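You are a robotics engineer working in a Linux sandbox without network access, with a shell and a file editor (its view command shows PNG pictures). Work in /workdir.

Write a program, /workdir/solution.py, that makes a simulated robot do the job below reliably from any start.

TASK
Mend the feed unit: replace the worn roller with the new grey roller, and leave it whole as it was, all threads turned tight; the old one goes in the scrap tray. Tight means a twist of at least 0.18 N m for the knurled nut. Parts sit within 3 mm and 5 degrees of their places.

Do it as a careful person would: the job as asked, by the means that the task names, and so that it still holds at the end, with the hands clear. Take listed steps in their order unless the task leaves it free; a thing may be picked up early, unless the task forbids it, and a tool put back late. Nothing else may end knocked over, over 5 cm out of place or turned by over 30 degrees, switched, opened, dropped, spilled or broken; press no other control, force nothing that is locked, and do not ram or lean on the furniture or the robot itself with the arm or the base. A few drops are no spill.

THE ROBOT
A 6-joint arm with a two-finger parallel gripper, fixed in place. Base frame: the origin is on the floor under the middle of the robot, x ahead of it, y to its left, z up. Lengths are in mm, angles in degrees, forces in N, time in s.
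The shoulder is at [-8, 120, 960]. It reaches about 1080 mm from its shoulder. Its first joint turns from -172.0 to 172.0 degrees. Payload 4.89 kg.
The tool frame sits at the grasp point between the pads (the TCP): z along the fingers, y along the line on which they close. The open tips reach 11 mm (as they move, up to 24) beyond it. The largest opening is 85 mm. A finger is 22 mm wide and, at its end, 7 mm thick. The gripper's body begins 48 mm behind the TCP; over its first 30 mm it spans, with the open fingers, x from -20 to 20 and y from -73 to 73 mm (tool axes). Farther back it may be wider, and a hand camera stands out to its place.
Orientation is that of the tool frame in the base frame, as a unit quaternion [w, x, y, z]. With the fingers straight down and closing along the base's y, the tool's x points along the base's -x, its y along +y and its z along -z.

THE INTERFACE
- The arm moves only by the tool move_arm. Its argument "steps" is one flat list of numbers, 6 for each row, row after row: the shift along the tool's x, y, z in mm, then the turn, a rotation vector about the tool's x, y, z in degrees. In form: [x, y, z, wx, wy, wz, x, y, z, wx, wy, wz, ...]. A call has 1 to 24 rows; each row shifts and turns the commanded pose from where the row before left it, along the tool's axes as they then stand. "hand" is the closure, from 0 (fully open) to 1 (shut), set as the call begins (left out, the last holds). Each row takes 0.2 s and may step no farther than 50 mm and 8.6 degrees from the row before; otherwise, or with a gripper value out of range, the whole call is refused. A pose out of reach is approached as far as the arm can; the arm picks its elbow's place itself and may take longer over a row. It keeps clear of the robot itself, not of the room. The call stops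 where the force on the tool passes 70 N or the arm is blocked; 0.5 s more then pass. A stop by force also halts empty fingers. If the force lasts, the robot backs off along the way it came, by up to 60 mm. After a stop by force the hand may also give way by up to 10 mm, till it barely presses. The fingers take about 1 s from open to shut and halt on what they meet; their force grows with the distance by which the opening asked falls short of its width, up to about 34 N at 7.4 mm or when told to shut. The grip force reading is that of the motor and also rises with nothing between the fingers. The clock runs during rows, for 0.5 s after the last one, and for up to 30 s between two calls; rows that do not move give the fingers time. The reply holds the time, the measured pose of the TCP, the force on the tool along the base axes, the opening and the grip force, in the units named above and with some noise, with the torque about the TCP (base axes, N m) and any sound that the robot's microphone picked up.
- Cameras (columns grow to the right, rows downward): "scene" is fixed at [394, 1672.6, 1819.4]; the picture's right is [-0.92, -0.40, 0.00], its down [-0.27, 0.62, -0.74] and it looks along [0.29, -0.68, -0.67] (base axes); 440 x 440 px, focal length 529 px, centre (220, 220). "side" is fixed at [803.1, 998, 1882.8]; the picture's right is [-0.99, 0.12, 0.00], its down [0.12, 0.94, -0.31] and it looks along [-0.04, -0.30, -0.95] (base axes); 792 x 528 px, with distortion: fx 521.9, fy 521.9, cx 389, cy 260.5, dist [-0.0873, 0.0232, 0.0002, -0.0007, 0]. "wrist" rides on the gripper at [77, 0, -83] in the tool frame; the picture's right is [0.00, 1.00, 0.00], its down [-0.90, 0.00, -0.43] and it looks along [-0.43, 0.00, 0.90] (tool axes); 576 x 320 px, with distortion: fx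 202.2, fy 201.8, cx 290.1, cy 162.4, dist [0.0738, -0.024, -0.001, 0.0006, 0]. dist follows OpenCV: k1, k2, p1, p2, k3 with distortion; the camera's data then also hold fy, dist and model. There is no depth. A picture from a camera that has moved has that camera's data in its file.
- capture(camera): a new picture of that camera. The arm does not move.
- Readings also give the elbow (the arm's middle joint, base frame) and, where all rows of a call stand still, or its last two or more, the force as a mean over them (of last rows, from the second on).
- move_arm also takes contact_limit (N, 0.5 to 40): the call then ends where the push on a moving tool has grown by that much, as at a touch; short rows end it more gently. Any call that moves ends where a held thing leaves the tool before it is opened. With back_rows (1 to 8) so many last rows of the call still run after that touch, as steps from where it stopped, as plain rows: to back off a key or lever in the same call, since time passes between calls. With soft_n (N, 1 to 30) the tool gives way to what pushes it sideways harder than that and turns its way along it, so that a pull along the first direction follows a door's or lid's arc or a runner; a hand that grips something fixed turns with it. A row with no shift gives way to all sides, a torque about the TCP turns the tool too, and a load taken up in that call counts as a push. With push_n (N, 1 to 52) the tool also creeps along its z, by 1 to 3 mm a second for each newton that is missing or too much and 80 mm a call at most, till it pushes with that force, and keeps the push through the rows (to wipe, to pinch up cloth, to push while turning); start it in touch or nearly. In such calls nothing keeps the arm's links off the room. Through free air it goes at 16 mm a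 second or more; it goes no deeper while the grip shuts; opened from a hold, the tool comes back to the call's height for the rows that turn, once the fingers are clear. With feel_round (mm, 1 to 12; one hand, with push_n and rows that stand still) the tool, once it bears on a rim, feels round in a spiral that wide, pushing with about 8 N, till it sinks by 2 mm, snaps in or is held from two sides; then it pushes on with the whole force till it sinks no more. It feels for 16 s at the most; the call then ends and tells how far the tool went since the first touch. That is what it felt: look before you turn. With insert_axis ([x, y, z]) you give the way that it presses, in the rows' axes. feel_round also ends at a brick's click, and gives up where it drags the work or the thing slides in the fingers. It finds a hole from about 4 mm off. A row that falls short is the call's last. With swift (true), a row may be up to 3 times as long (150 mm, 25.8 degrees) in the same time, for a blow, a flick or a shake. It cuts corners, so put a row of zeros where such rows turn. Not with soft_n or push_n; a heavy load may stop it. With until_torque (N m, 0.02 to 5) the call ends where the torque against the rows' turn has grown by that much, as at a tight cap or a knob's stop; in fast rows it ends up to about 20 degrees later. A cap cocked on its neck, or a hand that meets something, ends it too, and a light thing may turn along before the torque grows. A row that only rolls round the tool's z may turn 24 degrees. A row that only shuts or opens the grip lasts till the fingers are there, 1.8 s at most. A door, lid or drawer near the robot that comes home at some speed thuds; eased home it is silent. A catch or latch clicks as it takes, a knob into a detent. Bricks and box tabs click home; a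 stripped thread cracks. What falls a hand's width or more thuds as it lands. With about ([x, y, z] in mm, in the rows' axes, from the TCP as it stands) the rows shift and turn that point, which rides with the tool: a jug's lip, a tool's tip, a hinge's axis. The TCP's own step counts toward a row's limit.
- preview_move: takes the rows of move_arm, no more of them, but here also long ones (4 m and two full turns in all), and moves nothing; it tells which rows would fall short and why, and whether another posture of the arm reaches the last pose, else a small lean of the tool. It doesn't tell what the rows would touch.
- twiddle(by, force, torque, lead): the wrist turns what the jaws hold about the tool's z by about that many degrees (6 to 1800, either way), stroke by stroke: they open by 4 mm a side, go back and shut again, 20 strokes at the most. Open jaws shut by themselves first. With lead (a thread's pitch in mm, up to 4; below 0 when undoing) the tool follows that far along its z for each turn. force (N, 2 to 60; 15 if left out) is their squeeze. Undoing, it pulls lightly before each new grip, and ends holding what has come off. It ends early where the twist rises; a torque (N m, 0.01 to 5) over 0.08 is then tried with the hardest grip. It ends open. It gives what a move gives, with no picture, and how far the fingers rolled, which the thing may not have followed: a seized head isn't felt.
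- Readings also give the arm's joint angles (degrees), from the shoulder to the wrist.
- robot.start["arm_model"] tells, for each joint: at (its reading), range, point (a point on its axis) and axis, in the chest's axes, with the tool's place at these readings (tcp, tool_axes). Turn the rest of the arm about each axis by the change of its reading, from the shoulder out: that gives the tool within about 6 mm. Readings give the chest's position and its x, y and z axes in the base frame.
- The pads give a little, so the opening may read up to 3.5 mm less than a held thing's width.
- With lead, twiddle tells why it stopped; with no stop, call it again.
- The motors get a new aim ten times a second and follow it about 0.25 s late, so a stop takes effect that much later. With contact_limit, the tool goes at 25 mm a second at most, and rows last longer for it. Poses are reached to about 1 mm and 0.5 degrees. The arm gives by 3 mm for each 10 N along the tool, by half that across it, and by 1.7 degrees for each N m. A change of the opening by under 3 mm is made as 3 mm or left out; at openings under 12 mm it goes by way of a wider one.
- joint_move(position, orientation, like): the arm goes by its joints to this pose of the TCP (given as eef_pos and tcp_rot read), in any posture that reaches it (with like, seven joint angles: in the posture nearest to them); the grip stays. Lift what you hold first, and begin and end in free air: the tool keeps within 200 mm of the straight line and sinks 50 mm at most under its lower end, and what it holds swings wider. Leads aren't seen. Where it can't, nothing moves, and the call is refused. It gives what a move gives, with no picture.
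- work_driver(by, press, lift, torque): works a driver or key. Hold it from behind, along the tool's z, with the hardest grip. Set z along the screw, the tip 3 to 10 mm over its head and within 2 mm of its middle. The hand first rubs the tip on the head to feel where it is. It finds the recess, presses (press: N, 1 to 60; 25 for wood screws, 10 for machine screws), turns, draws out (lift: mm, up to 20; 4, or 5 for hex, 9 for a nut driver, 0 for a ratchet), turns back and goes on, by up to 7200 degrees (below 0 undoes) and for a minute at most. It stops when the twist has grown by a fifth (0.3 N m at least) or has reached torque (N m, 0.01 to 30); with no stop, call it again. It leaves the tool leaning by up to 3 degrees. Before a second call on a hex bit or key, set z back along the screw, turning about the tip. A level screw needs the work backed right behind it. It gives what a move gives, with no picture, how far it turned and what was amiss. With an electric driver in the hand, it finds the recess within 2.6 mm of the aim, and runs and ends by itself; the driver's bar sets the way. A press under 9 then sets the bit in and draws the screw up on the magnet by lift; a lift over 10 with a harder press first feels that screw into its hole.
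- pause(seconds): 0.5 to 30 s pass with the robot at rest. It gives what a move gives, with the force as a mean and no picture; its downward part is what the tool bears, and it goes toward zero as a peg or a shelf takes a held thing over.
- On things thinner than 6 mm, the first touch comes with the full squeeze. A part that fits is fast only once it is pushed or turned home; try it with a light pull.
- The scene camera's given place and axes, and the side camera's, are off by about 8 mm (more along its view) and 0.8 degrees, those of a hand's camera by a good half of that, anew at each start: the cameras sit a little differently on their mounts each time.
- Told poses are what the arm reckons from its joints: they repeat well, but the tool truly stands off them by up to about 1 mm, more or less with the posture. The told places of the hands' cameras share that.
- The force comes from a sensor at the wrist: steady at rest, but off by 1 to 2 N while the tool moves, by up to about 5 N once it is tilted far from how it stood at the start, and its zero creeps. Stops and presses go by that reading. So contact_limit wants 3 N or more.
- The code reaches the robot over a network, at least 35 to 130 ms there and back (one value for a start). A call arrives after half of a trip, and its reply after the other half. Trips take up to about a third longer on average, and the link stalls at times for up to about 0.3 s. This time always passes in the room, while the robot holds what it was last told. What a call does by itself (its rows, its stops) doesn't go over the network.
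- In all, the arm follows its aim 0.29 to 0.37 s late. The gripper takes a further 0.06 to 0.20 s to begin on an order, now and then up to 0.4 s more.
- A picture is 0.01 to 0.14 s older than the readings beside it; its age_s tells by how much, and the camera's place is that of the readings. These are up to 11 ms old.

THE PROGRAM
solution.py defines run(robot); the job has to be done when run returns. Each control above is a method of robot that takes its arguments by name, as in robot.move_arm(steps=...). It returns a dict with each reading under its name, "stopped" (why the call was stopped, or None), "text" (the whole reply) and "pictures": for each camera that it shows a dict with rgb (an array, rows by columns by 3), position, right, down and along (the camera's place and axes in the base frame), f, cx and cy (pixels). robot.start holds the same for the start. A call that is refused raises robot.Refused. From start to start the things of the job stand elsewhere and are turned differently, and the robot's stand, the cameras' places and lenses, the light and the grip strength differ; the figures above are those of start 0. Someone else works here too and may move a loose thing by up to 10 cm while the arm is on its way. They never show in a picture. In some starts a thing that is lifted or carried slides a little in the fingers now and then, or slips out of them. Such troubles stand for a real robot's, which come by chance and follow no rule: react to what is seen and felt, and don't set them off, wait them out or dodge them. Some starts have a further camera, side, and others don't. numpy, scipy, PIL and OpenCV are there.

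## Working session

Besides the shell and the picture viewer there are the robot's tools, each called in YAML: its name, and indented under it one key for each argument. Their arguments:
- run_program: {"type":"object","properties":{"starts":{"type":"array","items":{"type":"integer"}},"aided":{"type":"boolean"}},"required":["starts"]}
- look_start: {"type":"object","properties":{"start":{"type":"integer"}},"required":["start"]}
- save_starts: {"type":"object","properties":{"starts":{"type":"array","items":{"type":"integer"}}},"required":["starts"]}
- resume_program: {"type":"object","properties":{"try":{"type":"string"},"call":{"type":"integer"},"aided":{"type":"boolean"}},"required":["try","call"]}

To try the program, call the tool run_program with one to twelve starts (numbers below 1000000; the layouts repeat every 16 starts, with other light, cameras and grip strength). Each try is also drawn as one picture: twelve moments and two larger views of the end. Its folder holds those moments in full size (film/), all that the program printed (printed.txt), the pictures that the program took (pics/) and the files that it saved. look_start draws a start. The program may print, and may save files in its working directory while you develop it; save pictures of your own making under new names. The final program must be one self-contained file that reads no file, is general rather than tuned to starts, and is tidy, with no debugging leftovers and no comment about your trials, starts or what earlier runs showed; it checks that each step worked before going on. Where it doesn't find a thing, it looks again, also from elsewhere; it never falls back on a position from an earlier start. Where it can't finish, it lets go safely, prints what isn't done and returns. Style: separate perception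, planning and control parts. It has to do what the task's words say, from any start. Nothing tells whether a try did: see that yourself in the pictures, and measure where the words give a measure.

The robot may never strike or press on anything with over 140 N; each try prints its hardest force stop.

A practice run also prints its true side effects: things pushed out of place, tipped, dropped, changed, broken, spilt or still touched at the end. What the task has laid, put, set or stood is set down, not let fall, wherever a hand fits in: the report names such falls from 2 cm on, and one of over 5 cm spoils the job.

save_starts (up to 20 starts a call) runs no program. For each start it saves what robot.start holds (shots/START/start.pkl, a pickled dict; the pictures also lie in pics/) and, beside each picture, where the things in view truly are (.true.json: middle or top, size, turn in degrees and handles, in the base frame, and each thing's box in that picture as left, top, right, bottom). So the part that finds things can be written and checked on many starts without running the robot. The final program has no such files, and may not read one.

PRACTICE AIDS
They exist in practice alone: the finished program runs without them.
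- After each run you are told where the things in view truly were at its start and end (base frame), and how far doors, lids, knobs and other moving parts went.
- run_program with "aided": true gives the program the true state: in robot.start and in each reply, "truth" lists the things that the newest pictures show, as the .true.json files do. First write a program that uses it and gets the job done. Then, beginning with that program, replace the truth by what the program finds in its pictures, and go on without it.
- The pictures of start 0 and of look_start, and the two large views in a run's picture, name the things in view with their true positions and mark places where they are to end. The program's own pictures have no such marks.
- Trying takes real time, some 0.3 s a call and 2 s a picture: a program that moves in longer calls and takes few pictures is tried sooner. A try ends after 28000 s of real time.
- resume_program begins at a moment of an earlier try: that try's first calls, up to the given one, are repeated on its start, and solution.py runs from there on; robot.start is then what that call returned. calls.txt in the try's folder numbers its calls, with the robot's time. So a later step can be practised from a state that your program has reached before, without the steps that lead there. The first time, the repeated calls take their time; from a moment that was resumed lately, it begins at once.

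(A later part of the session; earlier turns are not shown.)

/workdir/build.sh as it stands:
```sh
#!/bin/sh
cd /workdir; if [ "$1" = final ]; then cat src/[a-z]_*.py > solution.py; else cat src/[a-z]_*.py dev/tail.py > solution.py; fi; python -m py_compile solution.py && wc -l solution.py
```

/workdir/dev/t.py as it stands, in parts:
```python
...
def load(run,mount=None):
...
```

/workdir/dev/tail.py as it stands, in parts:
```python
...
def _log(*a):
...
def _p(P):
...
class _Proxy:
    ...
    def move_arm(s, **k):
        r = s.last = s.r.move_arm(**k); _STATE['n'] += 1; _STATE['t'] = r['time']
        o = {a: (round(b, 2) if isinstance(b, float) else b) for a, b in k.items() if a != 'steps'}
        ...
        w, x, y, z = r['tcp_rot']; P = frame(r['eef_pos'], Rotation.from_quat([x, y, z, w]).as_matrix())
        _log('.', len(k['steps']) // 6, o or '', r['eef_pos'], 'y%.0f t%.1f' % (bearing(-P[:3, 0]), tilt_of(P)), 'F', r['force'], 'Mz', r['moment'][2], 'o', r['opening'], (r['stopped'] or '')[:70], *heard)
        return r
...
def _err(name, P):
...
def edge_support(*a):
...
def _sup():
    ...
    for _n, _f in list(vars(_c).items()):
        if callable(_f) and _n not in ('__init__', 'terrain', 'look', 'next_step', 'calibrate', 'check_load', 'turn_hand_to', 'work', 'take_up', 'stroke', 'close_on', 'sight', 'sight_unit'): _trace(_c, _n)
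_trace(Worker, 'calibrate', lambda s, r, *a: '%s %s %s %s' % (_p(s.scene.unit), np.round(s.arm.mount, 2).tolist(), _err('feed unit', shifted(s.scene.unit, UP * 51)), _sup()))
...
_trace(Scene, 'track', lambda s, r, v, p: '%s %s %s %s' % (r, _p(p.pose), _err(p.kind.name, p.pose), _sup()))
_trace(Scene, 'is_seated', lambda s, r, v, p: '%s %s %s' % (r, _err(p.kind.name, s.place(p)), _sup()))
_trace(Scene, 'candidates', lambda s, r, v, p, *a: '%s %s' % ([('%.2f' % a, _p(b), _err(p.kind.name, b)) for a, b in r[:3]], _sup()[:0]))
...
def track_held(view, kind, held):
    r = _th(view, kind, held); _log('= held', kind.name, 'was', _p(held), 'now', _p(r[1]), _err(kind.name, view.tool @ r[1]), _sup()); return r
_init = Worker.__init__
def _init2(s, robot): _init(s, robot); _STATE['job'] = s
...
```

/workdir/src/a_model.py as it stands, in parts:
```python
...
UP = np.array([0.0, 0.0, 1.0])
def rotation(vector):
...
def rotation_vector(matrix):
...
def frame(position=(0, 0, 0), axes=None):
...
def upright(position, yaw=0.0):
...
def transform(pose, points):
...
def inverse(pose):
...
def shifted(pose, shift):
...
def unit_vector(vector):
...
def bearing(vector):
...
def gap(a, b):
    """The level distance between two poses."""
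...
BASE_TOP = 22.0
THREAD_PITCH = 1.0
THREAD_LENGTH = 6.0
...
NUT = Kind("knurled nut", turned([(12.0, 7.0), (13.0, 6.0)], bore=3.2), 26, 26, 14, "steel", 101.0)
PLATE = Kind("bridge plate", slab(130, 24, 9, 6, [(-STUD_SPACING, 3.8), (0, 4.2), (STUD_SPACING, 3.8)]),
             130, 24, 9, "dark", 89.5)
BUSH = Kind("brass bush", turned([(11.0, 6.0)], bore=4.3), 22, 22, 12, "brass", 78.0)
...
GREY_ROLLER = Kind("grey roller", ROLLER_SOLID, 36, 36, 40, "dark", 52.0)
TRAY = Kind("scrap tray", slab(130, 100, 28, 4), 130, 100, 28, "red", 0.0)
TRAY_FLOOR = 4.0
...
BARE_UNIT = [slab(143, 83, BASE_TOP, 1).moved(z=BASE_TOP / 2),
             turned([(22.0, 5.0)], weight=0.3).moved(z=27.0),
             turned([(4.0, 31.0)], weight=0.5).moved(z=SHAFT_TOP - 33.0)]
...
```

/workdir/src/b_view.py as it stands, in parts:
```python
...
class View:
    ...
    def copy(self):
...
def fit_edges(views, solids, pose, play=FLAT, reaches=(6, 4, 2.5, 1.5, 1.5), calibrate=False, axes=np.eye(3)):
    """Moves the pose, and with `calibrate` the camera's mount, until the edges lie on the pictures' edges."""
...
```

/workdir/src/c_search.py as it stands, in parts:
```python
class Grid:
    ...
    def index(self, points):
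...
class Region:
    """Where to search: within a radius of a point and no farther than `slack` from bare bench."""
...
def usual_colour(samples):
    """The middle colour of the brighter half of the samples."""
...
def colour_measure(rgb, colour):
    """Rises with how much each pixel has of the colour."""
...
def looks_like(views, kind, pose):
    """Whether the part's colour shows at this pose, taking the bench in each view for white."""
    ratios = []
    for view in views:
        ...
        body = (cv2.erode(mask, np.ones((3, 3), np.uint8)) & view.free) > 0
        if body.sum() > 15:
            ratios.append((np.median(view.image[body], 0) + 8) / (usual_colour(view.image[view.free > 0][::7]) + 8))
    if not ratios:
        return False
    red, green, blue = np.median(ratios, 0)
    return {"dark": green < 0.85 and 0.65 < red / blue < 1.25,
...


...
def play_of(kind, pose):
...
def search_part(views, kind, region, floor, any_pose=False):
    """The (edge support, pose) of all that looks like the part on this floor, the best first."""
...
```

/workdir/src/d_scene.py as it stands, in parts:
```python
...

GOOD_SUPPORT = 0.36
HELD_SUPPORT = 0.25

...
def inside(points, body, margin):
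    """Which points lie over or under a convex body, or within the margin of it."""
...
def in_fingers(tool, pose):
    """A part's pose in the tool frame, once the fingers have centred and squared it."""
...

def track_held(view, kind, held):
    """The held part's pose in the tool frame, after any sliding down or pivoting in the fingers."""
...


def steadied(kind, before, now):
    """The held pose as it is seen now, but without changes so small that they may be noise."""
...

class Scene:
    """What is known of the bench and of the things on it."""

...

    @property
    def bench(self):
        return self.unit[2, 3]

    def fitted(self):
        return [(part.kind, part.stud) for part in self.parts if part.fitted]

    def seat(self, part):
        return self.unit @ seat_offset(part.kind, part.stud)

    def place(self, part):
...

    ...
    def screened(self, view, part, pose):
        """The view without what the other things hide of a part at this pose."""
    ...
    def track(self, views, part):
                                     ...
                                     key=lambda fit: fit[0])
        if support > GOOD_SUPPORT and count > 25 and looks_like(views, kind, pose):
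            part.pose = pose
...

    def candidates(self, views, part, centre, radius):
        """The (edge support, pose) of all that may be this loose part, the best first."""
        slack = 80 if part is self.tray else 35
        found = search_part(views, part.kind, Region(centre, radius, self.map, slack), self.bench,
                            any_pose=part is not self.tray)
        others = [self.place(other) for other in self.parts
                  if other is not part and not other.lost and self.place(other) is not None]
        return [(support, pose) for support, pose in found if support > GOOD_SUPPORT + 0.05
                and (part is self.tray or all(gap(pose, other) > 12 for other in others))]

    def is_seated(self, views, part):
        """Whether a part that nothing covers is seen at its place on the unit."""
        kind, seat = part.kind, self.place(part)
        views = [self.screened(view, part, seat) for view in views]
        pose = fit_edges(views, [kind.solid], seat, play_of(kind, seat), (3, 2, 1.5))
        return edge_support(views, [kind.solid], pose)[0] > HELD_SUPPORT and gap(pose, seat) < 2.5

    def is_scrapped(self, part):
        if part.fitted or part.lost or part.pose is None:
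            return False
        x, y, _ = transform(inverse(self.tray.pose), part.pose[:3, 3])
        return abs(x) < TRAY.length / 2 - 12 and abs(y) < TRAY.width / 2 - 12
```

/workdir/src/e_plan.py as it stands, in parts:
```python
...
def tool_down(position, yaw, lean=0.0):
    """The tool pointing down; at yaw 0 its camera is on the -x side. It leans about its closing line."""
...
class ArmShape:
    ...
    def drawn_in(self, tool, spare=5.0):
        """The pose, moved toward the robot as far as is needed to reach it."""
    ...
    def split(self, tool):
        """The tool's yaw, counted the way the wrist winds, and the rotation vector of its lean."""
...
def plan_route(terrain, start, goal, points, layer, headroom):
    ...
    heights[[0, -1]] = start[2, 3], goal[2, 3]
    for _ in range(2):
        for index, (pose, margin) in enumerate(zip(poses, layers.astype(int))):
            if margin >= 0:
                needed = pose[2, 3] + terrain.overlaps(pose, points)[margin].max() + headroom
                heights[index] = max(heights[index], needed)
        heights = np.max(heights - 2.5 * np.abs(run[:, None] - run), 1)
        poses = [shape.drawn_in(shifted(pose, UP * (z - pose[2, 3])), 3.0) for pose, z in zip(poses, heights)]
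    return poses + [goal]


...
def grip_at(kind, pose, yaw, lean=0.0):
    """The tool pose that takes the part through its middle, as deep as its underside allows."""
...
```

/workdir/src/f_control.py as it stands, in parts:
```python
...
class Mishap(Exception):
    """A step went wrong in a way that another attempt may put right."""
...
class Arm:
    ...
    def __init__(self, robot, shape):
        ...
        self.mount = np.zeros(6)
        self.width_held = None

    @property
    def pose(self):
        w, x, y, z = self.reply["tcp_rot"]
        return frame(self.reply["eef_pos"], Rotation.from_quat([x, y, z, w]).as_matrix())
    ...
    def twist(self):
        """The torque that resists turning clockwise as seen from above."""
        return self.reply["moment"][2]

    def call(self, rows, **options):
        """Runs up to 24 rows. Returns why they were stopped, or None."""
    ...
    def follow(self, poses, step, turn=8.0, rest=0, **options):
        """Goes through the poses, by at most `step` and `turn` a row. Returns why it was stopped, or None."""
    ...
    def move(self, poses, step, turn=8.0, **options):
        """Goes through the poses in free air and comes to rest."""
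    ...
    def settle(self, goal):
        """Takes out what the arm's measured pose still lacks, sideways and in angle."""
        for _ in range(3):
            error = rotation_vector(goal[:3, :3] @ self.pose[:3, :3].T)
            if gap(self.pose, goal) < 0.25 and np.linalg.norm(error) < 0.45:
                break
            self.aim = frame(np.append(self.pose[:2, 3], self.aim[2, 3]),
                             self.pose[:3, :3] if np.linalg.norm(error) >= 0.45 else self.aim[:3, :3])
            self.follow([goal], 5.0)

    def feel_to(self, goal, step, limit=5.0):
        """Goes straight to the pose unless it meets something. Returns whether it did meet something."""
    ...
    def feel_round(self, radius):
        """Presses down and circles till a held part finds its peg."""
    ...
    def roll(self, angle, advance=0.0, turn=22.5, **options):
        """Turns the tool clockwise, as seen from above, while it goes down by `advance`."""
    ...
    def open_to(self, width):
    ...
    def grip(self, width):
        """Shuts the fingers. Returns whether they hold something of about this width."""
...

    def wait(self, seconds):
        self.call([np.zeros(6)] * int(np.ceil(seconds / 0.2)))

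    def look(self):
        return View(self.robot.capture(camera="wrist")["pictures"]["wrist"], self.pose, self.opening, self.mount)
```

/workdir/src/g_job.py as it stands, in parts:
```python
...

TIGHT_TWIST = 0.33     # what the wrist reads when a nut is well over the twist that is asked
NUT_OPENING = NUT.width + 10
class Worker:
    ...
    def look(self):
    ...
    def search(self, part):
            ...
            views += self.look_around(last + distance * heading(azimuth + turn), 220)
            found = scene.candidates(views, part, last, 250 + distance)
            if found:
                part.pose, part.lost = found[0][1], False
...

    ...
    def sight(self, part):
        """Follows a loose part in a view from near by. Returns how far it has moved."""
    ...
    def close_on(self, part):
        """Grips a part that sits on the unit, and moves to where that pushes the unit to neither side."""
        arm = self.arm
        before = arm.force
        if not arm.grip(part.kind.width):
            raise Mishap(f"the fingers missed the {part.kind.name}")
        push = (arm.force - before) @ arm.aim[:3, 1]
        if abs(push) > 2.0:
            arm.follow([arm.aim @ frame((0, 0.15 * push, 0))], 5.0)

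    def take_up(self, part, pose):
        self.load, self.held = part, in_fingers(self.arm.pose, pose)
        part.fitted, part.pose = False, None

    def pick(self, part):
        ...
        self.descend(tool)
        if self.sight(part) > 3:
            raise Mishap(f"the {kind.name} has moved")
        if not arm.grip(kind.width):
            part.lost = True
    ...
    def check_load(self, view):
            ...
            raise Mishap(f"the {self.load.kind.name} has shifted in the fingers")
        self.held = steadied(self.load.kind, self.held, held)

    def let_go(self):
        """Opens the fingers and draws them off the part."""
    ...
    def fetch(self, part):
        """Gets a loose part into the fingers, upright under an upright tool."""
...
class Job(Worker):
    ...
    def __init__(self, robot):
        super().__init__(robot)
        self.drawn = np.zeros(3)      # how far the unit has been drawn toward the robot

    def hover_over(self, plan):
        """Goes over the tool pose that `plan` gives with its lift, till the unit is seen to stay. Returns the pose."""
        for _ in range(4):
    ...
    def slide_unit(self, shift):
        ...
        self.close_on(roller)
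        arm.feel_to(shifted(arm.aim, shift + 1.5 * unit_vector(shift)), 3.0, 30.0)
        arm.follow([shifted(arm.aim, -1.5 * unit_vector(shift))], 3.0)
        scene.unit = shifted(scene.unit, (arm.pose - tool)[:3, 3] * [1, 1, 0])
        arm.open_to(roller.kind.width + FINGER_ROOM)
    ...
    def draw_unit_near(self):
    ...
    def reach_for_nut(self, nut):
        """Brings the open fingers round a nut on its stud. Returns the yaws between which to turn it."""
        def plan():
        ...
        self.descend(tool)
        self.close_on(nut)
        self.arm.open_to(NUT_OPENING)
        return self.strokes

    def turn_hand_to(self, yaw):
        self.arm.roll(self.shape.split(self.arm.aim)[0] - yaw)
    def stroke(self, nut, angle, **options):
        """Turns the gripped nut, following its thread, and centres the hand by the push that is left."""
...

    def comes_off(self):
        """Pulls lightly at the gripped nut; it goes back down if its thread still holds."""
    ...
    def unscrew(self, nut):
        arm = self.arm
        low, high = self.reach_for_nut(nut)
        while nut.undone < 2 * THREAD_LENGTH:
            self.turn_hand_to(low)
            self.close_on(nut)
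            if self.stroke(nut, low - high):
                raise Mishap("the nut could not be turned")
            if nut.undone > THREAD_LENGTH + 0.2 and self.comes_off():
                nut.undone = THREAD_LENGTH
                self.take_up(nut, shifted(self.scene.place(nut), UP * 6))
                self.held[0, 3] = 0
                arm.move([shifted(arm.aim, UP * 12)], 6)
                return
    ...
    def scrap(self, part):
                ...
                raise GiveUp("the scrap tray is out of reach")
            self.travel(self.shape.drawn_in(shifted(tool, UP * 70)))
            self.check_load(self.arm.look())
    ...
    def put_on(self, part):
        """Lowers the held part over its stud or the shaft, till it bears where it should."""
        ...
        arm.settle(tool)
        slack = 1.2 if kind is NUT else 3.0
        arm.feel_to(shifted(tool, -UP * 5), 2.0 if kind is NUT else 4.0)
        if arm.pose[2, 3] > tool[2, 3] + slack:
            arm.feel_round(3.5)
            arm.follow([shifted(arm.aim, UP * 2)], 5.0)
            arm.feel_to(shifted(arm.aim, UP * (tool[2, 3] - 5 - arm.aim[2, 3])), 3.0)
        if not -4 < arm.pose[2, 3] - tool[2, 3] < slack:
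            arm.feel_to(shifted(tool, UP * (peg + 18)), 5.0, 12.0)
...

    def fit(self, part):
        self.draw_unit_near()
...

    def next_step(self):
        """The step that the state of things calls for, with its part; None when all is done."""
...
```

```bash
cd /workdir; python - <<'E'
def sub(path, pairs):
    s=open(path).read()
    for a,b in pairs:
        assert s.count(a)==1,(path,a[:60],s.count(a))
        s=s.replace(a,b)
    open(path,'w').write(s)
sub('src/c_search.py',[('''        if body.sum() > 15:
            ratios.append((np.median(view.image[body], 0) + 8) / (usual_colour(view.image[view.free > 0][::7]) + 8))
''','''        if body.sum() > 15:
            measure = colour_measure(view.image[body], kind.colour)
            truest = np.median(view.image[body][measure >= np.median(measure)], 0)
            ratios.append((truest + 8) / (usual_colour(view.image[view.free > 0][::7]) + 8))
''')])
sub('src/f_control.py',[('''        for _ in range(3):
            error = rotation_vector(goal[:3, :3] @ self.pose[:3, :3].T)
            if gap(self.pose, goal) < 0.25 and np.linalg.norm(error) < 0.45:
                break
            self.aim = frame(np.append(self.pose[:2, 3], self.aim[2, 3]),
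                             self.pose[:3, :3] if np.linalg.norm(error) >= 0.45 else self.aim[:3, :3])
            self.follow([goal], 5.0)
''','''        for _ in range(2):
            askew = np.linalg.norm(rotation_vector(goal[:3, :3] @ self.pose[:3, :3].T)) > 0.45
            if gap(self.pose, goal) < 0.55 and not askew:
                break
            self.aim = frame(np.append(self.pose[:2, 3], self.aim[2, 3]), (self.pose if askew else self.aim)[:3, :3])
            self.follow([shifted(goal, UP * (self.aim[2, 3] - goal[2, 3]))], 5.0)
'''),
('''        self.width_held = None

    @property
    def pose(self):''','''        self.width_held = None
        self.unloaded = np.zeros(6)

    @property
    def pose(self):'''),
('''    @property
    def force(self):
        return np.array(self.reply["force"])
''','''    @property
    def yaw(self):
        return self.shape.split(self.pose)[0]

    @property
    def push(self):
        """The level force on the tool, beyond what it was before the fingers shut."""
        return (self.reply["force"] - self.unloaded[:3]) * [1, 1, 0]
'''),
('''        return self.reply["moment"][2]
''','''        return self.reply["moment"][2] - self.unloaded[5]
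'''),
('''        self.width_held = None
        self.call([np.zeros(6)], hand=1.0)
''','''        self.width_held = None
        self.unloaded = np.append(self.reply["force"], self.reply["moment"])
        self.call([np.zeros(6)], hand=1.0)
'''),
('''    def wait(self, seconds):
        self.call([np.zeros(6)] * int(np.ceil(seconds / 0.2)))

''','')])
s=open('src/d_scene.py').read()
a=s.index('def track_held'); b=s.index('class Scene:')
s=s[:a]+'''def level_axes(tool):
    """Axes with y along the fingers' closing line and z up."""
    return rotation(UP * (bearing(tool[:3, 1]) - 90))


def measure_held(view, kind, held):
    """A part's pose in the tool frame just after it is gripped, while its height is still known."""
    play = (3, 0.5, 0, 0, 0, 0 if kind.round else 0.3)
    pose = fit_edges([view], [kind.solid], view.tool @ held, play, (4, 2.5, 1.5, 1.5), axes=level_axes(view.tool))
    return inverse(view.tool) @ pose if edge_support([view], [kind.solid], pose)[0] > GOOD_SUPPORT else held


def track_held(view, kind, held):
    """The (edge support, pose in the tool frame) of a held part that may have slid down or pivoted."""
    start = view.tool @ held
    fits = [(edge_support([view], [kind.solid], start)[0] + 0.07, start)]
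    for slide in np.arange(0, min(kind.height, 24), 3.0):
        for play, handicap in (((0.1, 0.1, 5, 0, 0, 0), 0.0), ((0.5, 0.1, 5, 0, 10, 0), 0.08)):
            pose = fit_edges([view], [kind.solid], shifted(start, -UP * slide), play, (4, 2.5, 1.5),
                             axes=level_axes(view.tool))
            fits.append((edge_support([view], [kind.solid], pose)[0] - handicap, pose))
    support, pose = max(fits, key=lambda fit: fit[0])
    return support, inverse(view.tool) @ pose


'''+s[b:]
open('src/d_scene.py','w').write(s)
sub('src/d_scene.py',[('''if support > GOOD_SUPPORT and count > 25 and looks_like(views, kind, pose):''','''if count > 25 and (support > SURE_SUPPORT or support > GOOD_SUPPORT and looks_like(views, kind, pose)):'''),
('GOOD_SUPPORT = 0.36\n','SURE_SUPPORT = 0.58     # shares of a model\'s edges that the pictures confirm\nGOOD_SUPPORT = 0.36\n'),
('''        slack = 80 if part is self.tray else 35
        found = search_part(views, part.kind, Region(centre, radius, self.map, slack), self.bench,
                            any_pose=part is not self.tray)
        others = [self.place(other) for other in self.parts
                  if other is not part and not other.lost and self.place(other) is not None]
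        return [(support, pose) for support, pose in found if support > GOOD_SUPPORT + 0.05
                and (part is self.tray or all(gap(pose, other) > 12 for other in others))]
''','''        if part is self.tray:
            found = search_part(views, TRAY, Region(centre, radius, self.map, 80), self.bench)
            return [(support, pose) for support, pose in found if support > GOOD_SUPPORT]
        floors = [(Region(centre, radius, self.map, 35), 0.0), (Region(self.unit[:3, 3], 75, self.map, 100), BASE_TOP)]
        if self.tray.pose is not None:
            floors.append((Region(self.tray.pose[:3, 3], 70, self.map, 100), TRAY_FLOOR))
        others = [self.place(other) for other in self.parts
                  if other is not part and not other.lost and self.place(other) is not None]
        found = [(support, pose) for region, floor in floors
                 for support, pose in search_part(views, part.kind, region, self.bench + floor, any_pose=True)
                 if support > GOOD_SUPPORT + 0.05 and self.floor_under(pose) == floor
                 and all(gap(pose, other) > 12 for other in others)]
        return sorted(found, key=lambda item: -item[0])

    def floor_under(self, pose):
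        """The height over the bench of what a loose part at this pose rests on."""
        if inside(pose[None, :3, 3], transform(self.unit, BARE_UNIT[0].hull), 0)[0]:
            return BASE_TOP
        if self.tray.pose is not None and inside(pose[None, :3, 3], transform(self.tray.pose, TRAY.solid.hull), 0)[0]:
            return TRAY_FLOOR
        return 0.0

    def may_be_seated(self, part):
        """Whether the part's seat is open and has all that belongs under it."""
        if part is self.tray:
            return False
        under = [other.kind.seat for other in self.parts if other.fitted and other.kind is not NUT]
        if part.kind is NUT:
            return self.plate.fitted
        return len(under) == [GREY_ROLLER.seat, BUSH.seat, PLATE.seat].index(part.kind.seat)
'''),
('''        kind, seat = part.kind, self.place(part)
        views = [self.screened(view, part, seat) for view in views]
        pose = fit_edges(views, [kind.solid], seat, play_of(kind, seat), (3, 2, 1.5))
        return edge_support(views, [kind.solid], pose)[0] > HELD_SUPPORT and gap(pose, seat) < 2.5
''','''        kind, seat = part.kind, shifted(self.seat(part), UP * part.undone)
        views = [self.screened(view, part, seat) for view in views]
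        pose = fit_edges(views, [kind.solid], seat, play_of(kind, seat), (3, 2, 1.5))
        return edge_support(views, [kind.solid], pose)[0] > least and gap(pose, seat) < 2.5
'''),
('def is_seated(self, views, part):','def is_seated(self, views, part, least=HELD_SUPPORT):'),
('''        if part.fitted or part.lost or part.pose is None:
            return False
        x, y, _ = transform(inverse(self.tray.pose), part.pose[:3, 3])
        return abs(x) < TRAY.length / 2 - 12 and abs(y) < TRAY.width / 2 - 12
''','''        return not part.fitted and part.pose is not None and self.floor_under(part.pose) == TRAY_FLOOR
''')])
s=open('src/g_job.py').read()
a=s.index('    def turn_hand_to'); b=s.index('    def comes_off')
s=s[:a]+'''    def stroke(self, nut, start, end, **options):
        """Takes a new grip on the nut at one yaw and turns it to the other. Returns why it was stopped, or None."""
        arm = self.arm
        arm.move([tool_down(self.nut_grip, start)], 10, 22)
        self.close_on(nut)
        self.nut_grip[:2] = arm.aim[:2, 3]
        stopped = arm.roll(start - end, (start - end) / 360 * THREAD_PITCH, **options)
        nut.undone += (arm.yaw - start) / 360 * THREAD_PITCH
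        if not stopped:
            self.nut_grip += 0.07 * arm.push
        return stopped

'''+s[b:]
a=s.index('    def fit(self, part):'); b=s.index('    def next_step')
s=s[:a]+'''    def start_thread(self, nut):
        """Gives the held nut its first turn on the stud, pressing lightly."""
        arm, (low, high) = self.arm, self.strokes
        axis, start = (arm.pose @ self.held)[:3, 3] * [1, 1, 0], arm.aim
        arm.follow([upright(axis + UP * (angle / 360 * THREAD_PITCH - 0.7), angle) @ shifted(start, -axis)
                    for angle in np.linspace(0, low - high, 7)], 5.0, 12.0, swift=True)
        nut.undone -= (high - low) / 360 * THREAD_PITCH
        self.nut_grip = axis + (arm.aim - arm.pose)[:3, 3] * [1, 1, 0] + 0.15 * arm.push
        self.load = None
        arm.open_to(NUT_OPENING)

    def fit(self, part):
        self.draw_unit_near()
        self.fetch(part)
        self.put_on(part)
        if part.kind is NUT:
            self.start_thread(part)
            self.screw_down(part)
        else:
            self.let_go()
        if not self.scene.is_seated([self.look()], part):
            part.fitted, part.lost, part.pose = False, True, self.scene.seat(part)
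            raise Mishap(f"the {part.kind.name} is not seen on its seat")

    def wrench(self, low):
        """Turns the gripped nut in small steps, no farther than to this yaw. Returns whether it came tight."""
        twists = [0.0, 0.0]
        while sorted(twists)[-2] < TIGHT_TWIST and self.arm.yaw > low:
            self.arm.roll(3.0)
            twists.append(self.arm.twist)
        return sorted(twists)[-2] >= TIGHT_TWIST

    def screw_down(self, nut):
        """Turns a nut that is on its stud, between the open fingers, till it is tight."""
        arm, (low, high) = self.arm, self.strokes
        self.nut_grip[2] = grip_at(NUT, self.scene.seat(nut), 0)[2, 3] + 0.5
        snug = False
        while not nut.tight:
            if nut.undone < -3:
                raise Mishap("the nut doesn't come tight")
            snug = self.stroke(nut, high, high if snug else low, turn=22.5 if nut.undone > 1.0 else 9.0,
                               until_torque=0.15) or snug
            nut.tight = snug and self.wrench(low)
            arm.open_to(NUT_OPENING)
        nut.undone = 0.0
        arm.move([shifted(arm.aim, UP * 26)], 12)

    def tighten(self, nut):
        self.reach_for_nut(nut)
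        self.screw_down(nut)

'''+s[b:]
open('src/g_job.py','w').write(s)
sub('src/g_job.py',[('TIGHT_TWIST = 0.33 ','TIGHT_TWIST = 0.30 '),
('''        before = arm.force
        if not arm.grip(part.kind.width):
            raise Mishap(f"the fingers missed the {part.kind.name}")
        push = (arm.force - before) @ arm.aim[:3, 1]
        if abs(push) > 2.0:
            arm.follow([arm.aim @ frame((0, 0.15 * push, 0))], 5.0)
''','''        if not arm.grip(part.kind.width):
            part.fitted, part.lost, part.pose = False, True, self.scene.seat(part)
            raise Mishap(f"the fingers missed the {part.kind.name}")
        push = arm.push @ arm.aim[:3, 1]
        if abs(push) > 3.0:
            arm.follow([arm.aim @ frame((0, 0.15 * push, 0))], 5.0)
'''),
('''        self.load, self.held = part, in_fingers(self.arm.pose, pose)
''','''        self.load, self.held = part, measure_held(self.arm.look(), part.kind, in_fingers(self.arm.pose, pose))
'''),
('''        if self.sight(part) > 3:
            raise Mishap(f"the {kind.name} has moved")
''','''        if self.sight(part) > 4:
            raise Mishap(f"the {kind.name} has moved")
'''),
('''        self.held = steadied(self.load.kind, self.held, held)
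''','''        self.held = held
'''),
('''        self.drawn = np.zeros(3)      # how far the unit has been drawn toward the robot
''','''        self.drawn = np.zeros(3)      # how far the unit has been drawn toward the robot
        self.nut_grip = None          # where the tool takes the nut that is being turned
        self.strokes = None           # the lowest and highest yaw of the strokes on that nut
'''),
('''on its stud. Returns the yaws between which to turn it."""''','''on its stud, centred on it by feel."""'''),
('''        self.close_on(nut)
        self.arm.open_to(NUT_OPENING)
        return self.strokes
''','''        self.close_on(nut)
        self.nut_grip = self.arm.aim[:3, 3].copy()
        self.arm.open_to(NUT_OPENING)
'''),
('''        low, high = self.reach_for_nut(nut)
        while nut.undone < 2 * THREAD_LENGTH:
            self.turn_hand_to(low)
            self.close_on(nut)
            if self.stroke(nut, low - high):
                raise Mishap("the nut could not be turned")
''','''        self.reach_for_nut(nut)
        while nut.undone < 2 * THREAD_LENGTH:
            if self.stroke(nut, *self.strokes):
                raise Mishap("the nut could not be turned")
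            self.nut_grip[2] = arm.aim[2, 3]
'''),
('''                self.held[0, 3] = 0
''',''),
('''        if arm.pose[2, 3] > tool[2, 3] + slack:
            arm.feel_round(3.5)
''','''        if kind is NUT or arm.pose[2, 3] > tool[2, 3] + 3:
            arm.feel_round(3.5)
'''),
('''        slack = 1.2 if kind is NUT else 3.0
''',''),
('''if not -4 < arm.pose[2, 3] - tool[2, 3] < slack:''','''if not -4 < arm.pose[2, 3] - tool[2, 3] < (1.6 if kind is NUT else 3.0):'''),
('''drawn_in(shifted(tool, UP * 70))''','''drawn_in(shifted(tool, UP * 45))'''),
('''        arm.feel_to(shifted(arm.aim, shift + 1.5 * unit_vector(shift)), 3.0, 30.0)
        arm.follow([shifted(arm.aim, -1.5 * unit_vector(shift))], 3.0)
''','''        give = 4.0 * unit_vector(shift)
        arm.feel_to(shifted(arm.aim, shift + give), 3.0, 30.0)
        arm.follow([shifted(arm.aim, -give)], 3.0)
'''),
('''            found = scene.candidates(views, part, last, 250 + distance)
''','''            part.undone = THREAD_LENGTH if part.kind is NUT else 0.0
            if scene.may_be_seated(part) and scene.is_seated(views, part, GOOD_SUPPORT):
                part.fitted, part.lost, part.tight, part.pose = True, False, False, None
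                return
            found = scene.candidates(views, part, last, 250 + distance)
'''),
])
sub('dev/tail.py',[("'turn_hand_to', ",""),("lambda s, r, v, p: '%s %s %s' % (r, _err(p.kind.name, s.place(p)), _sup()))","lambda s, r, v, p, *a: '%s %s %s' % (r, _err(p.kind.name, s.seat(p)), _sup()))"),
("_init = Worker","""_mh = measure_held
def measure_held(view, kind, held):
    r = _mh(view, kind, held); _log('= grip', kind.name, 'was', _p(held), 'now', _p(r), _err(kind.name, view.tool @ r), _sup()); return r
_init = Worker"""),
("(r['stopped'] or '')[:70]","(r['stopped'] or '').replace('stopped in row','S').replace('the force on the tool changed by as much as was asked','contact')[:60]"),
("_err(kind.name, view.tool @ r[1]), _sup())","_err(kind.name, view.tool @ r[1]), '%.2f' % r[0], _sup()[:0])")])
E
./build.sh
```

```text
1984 solution.py
```

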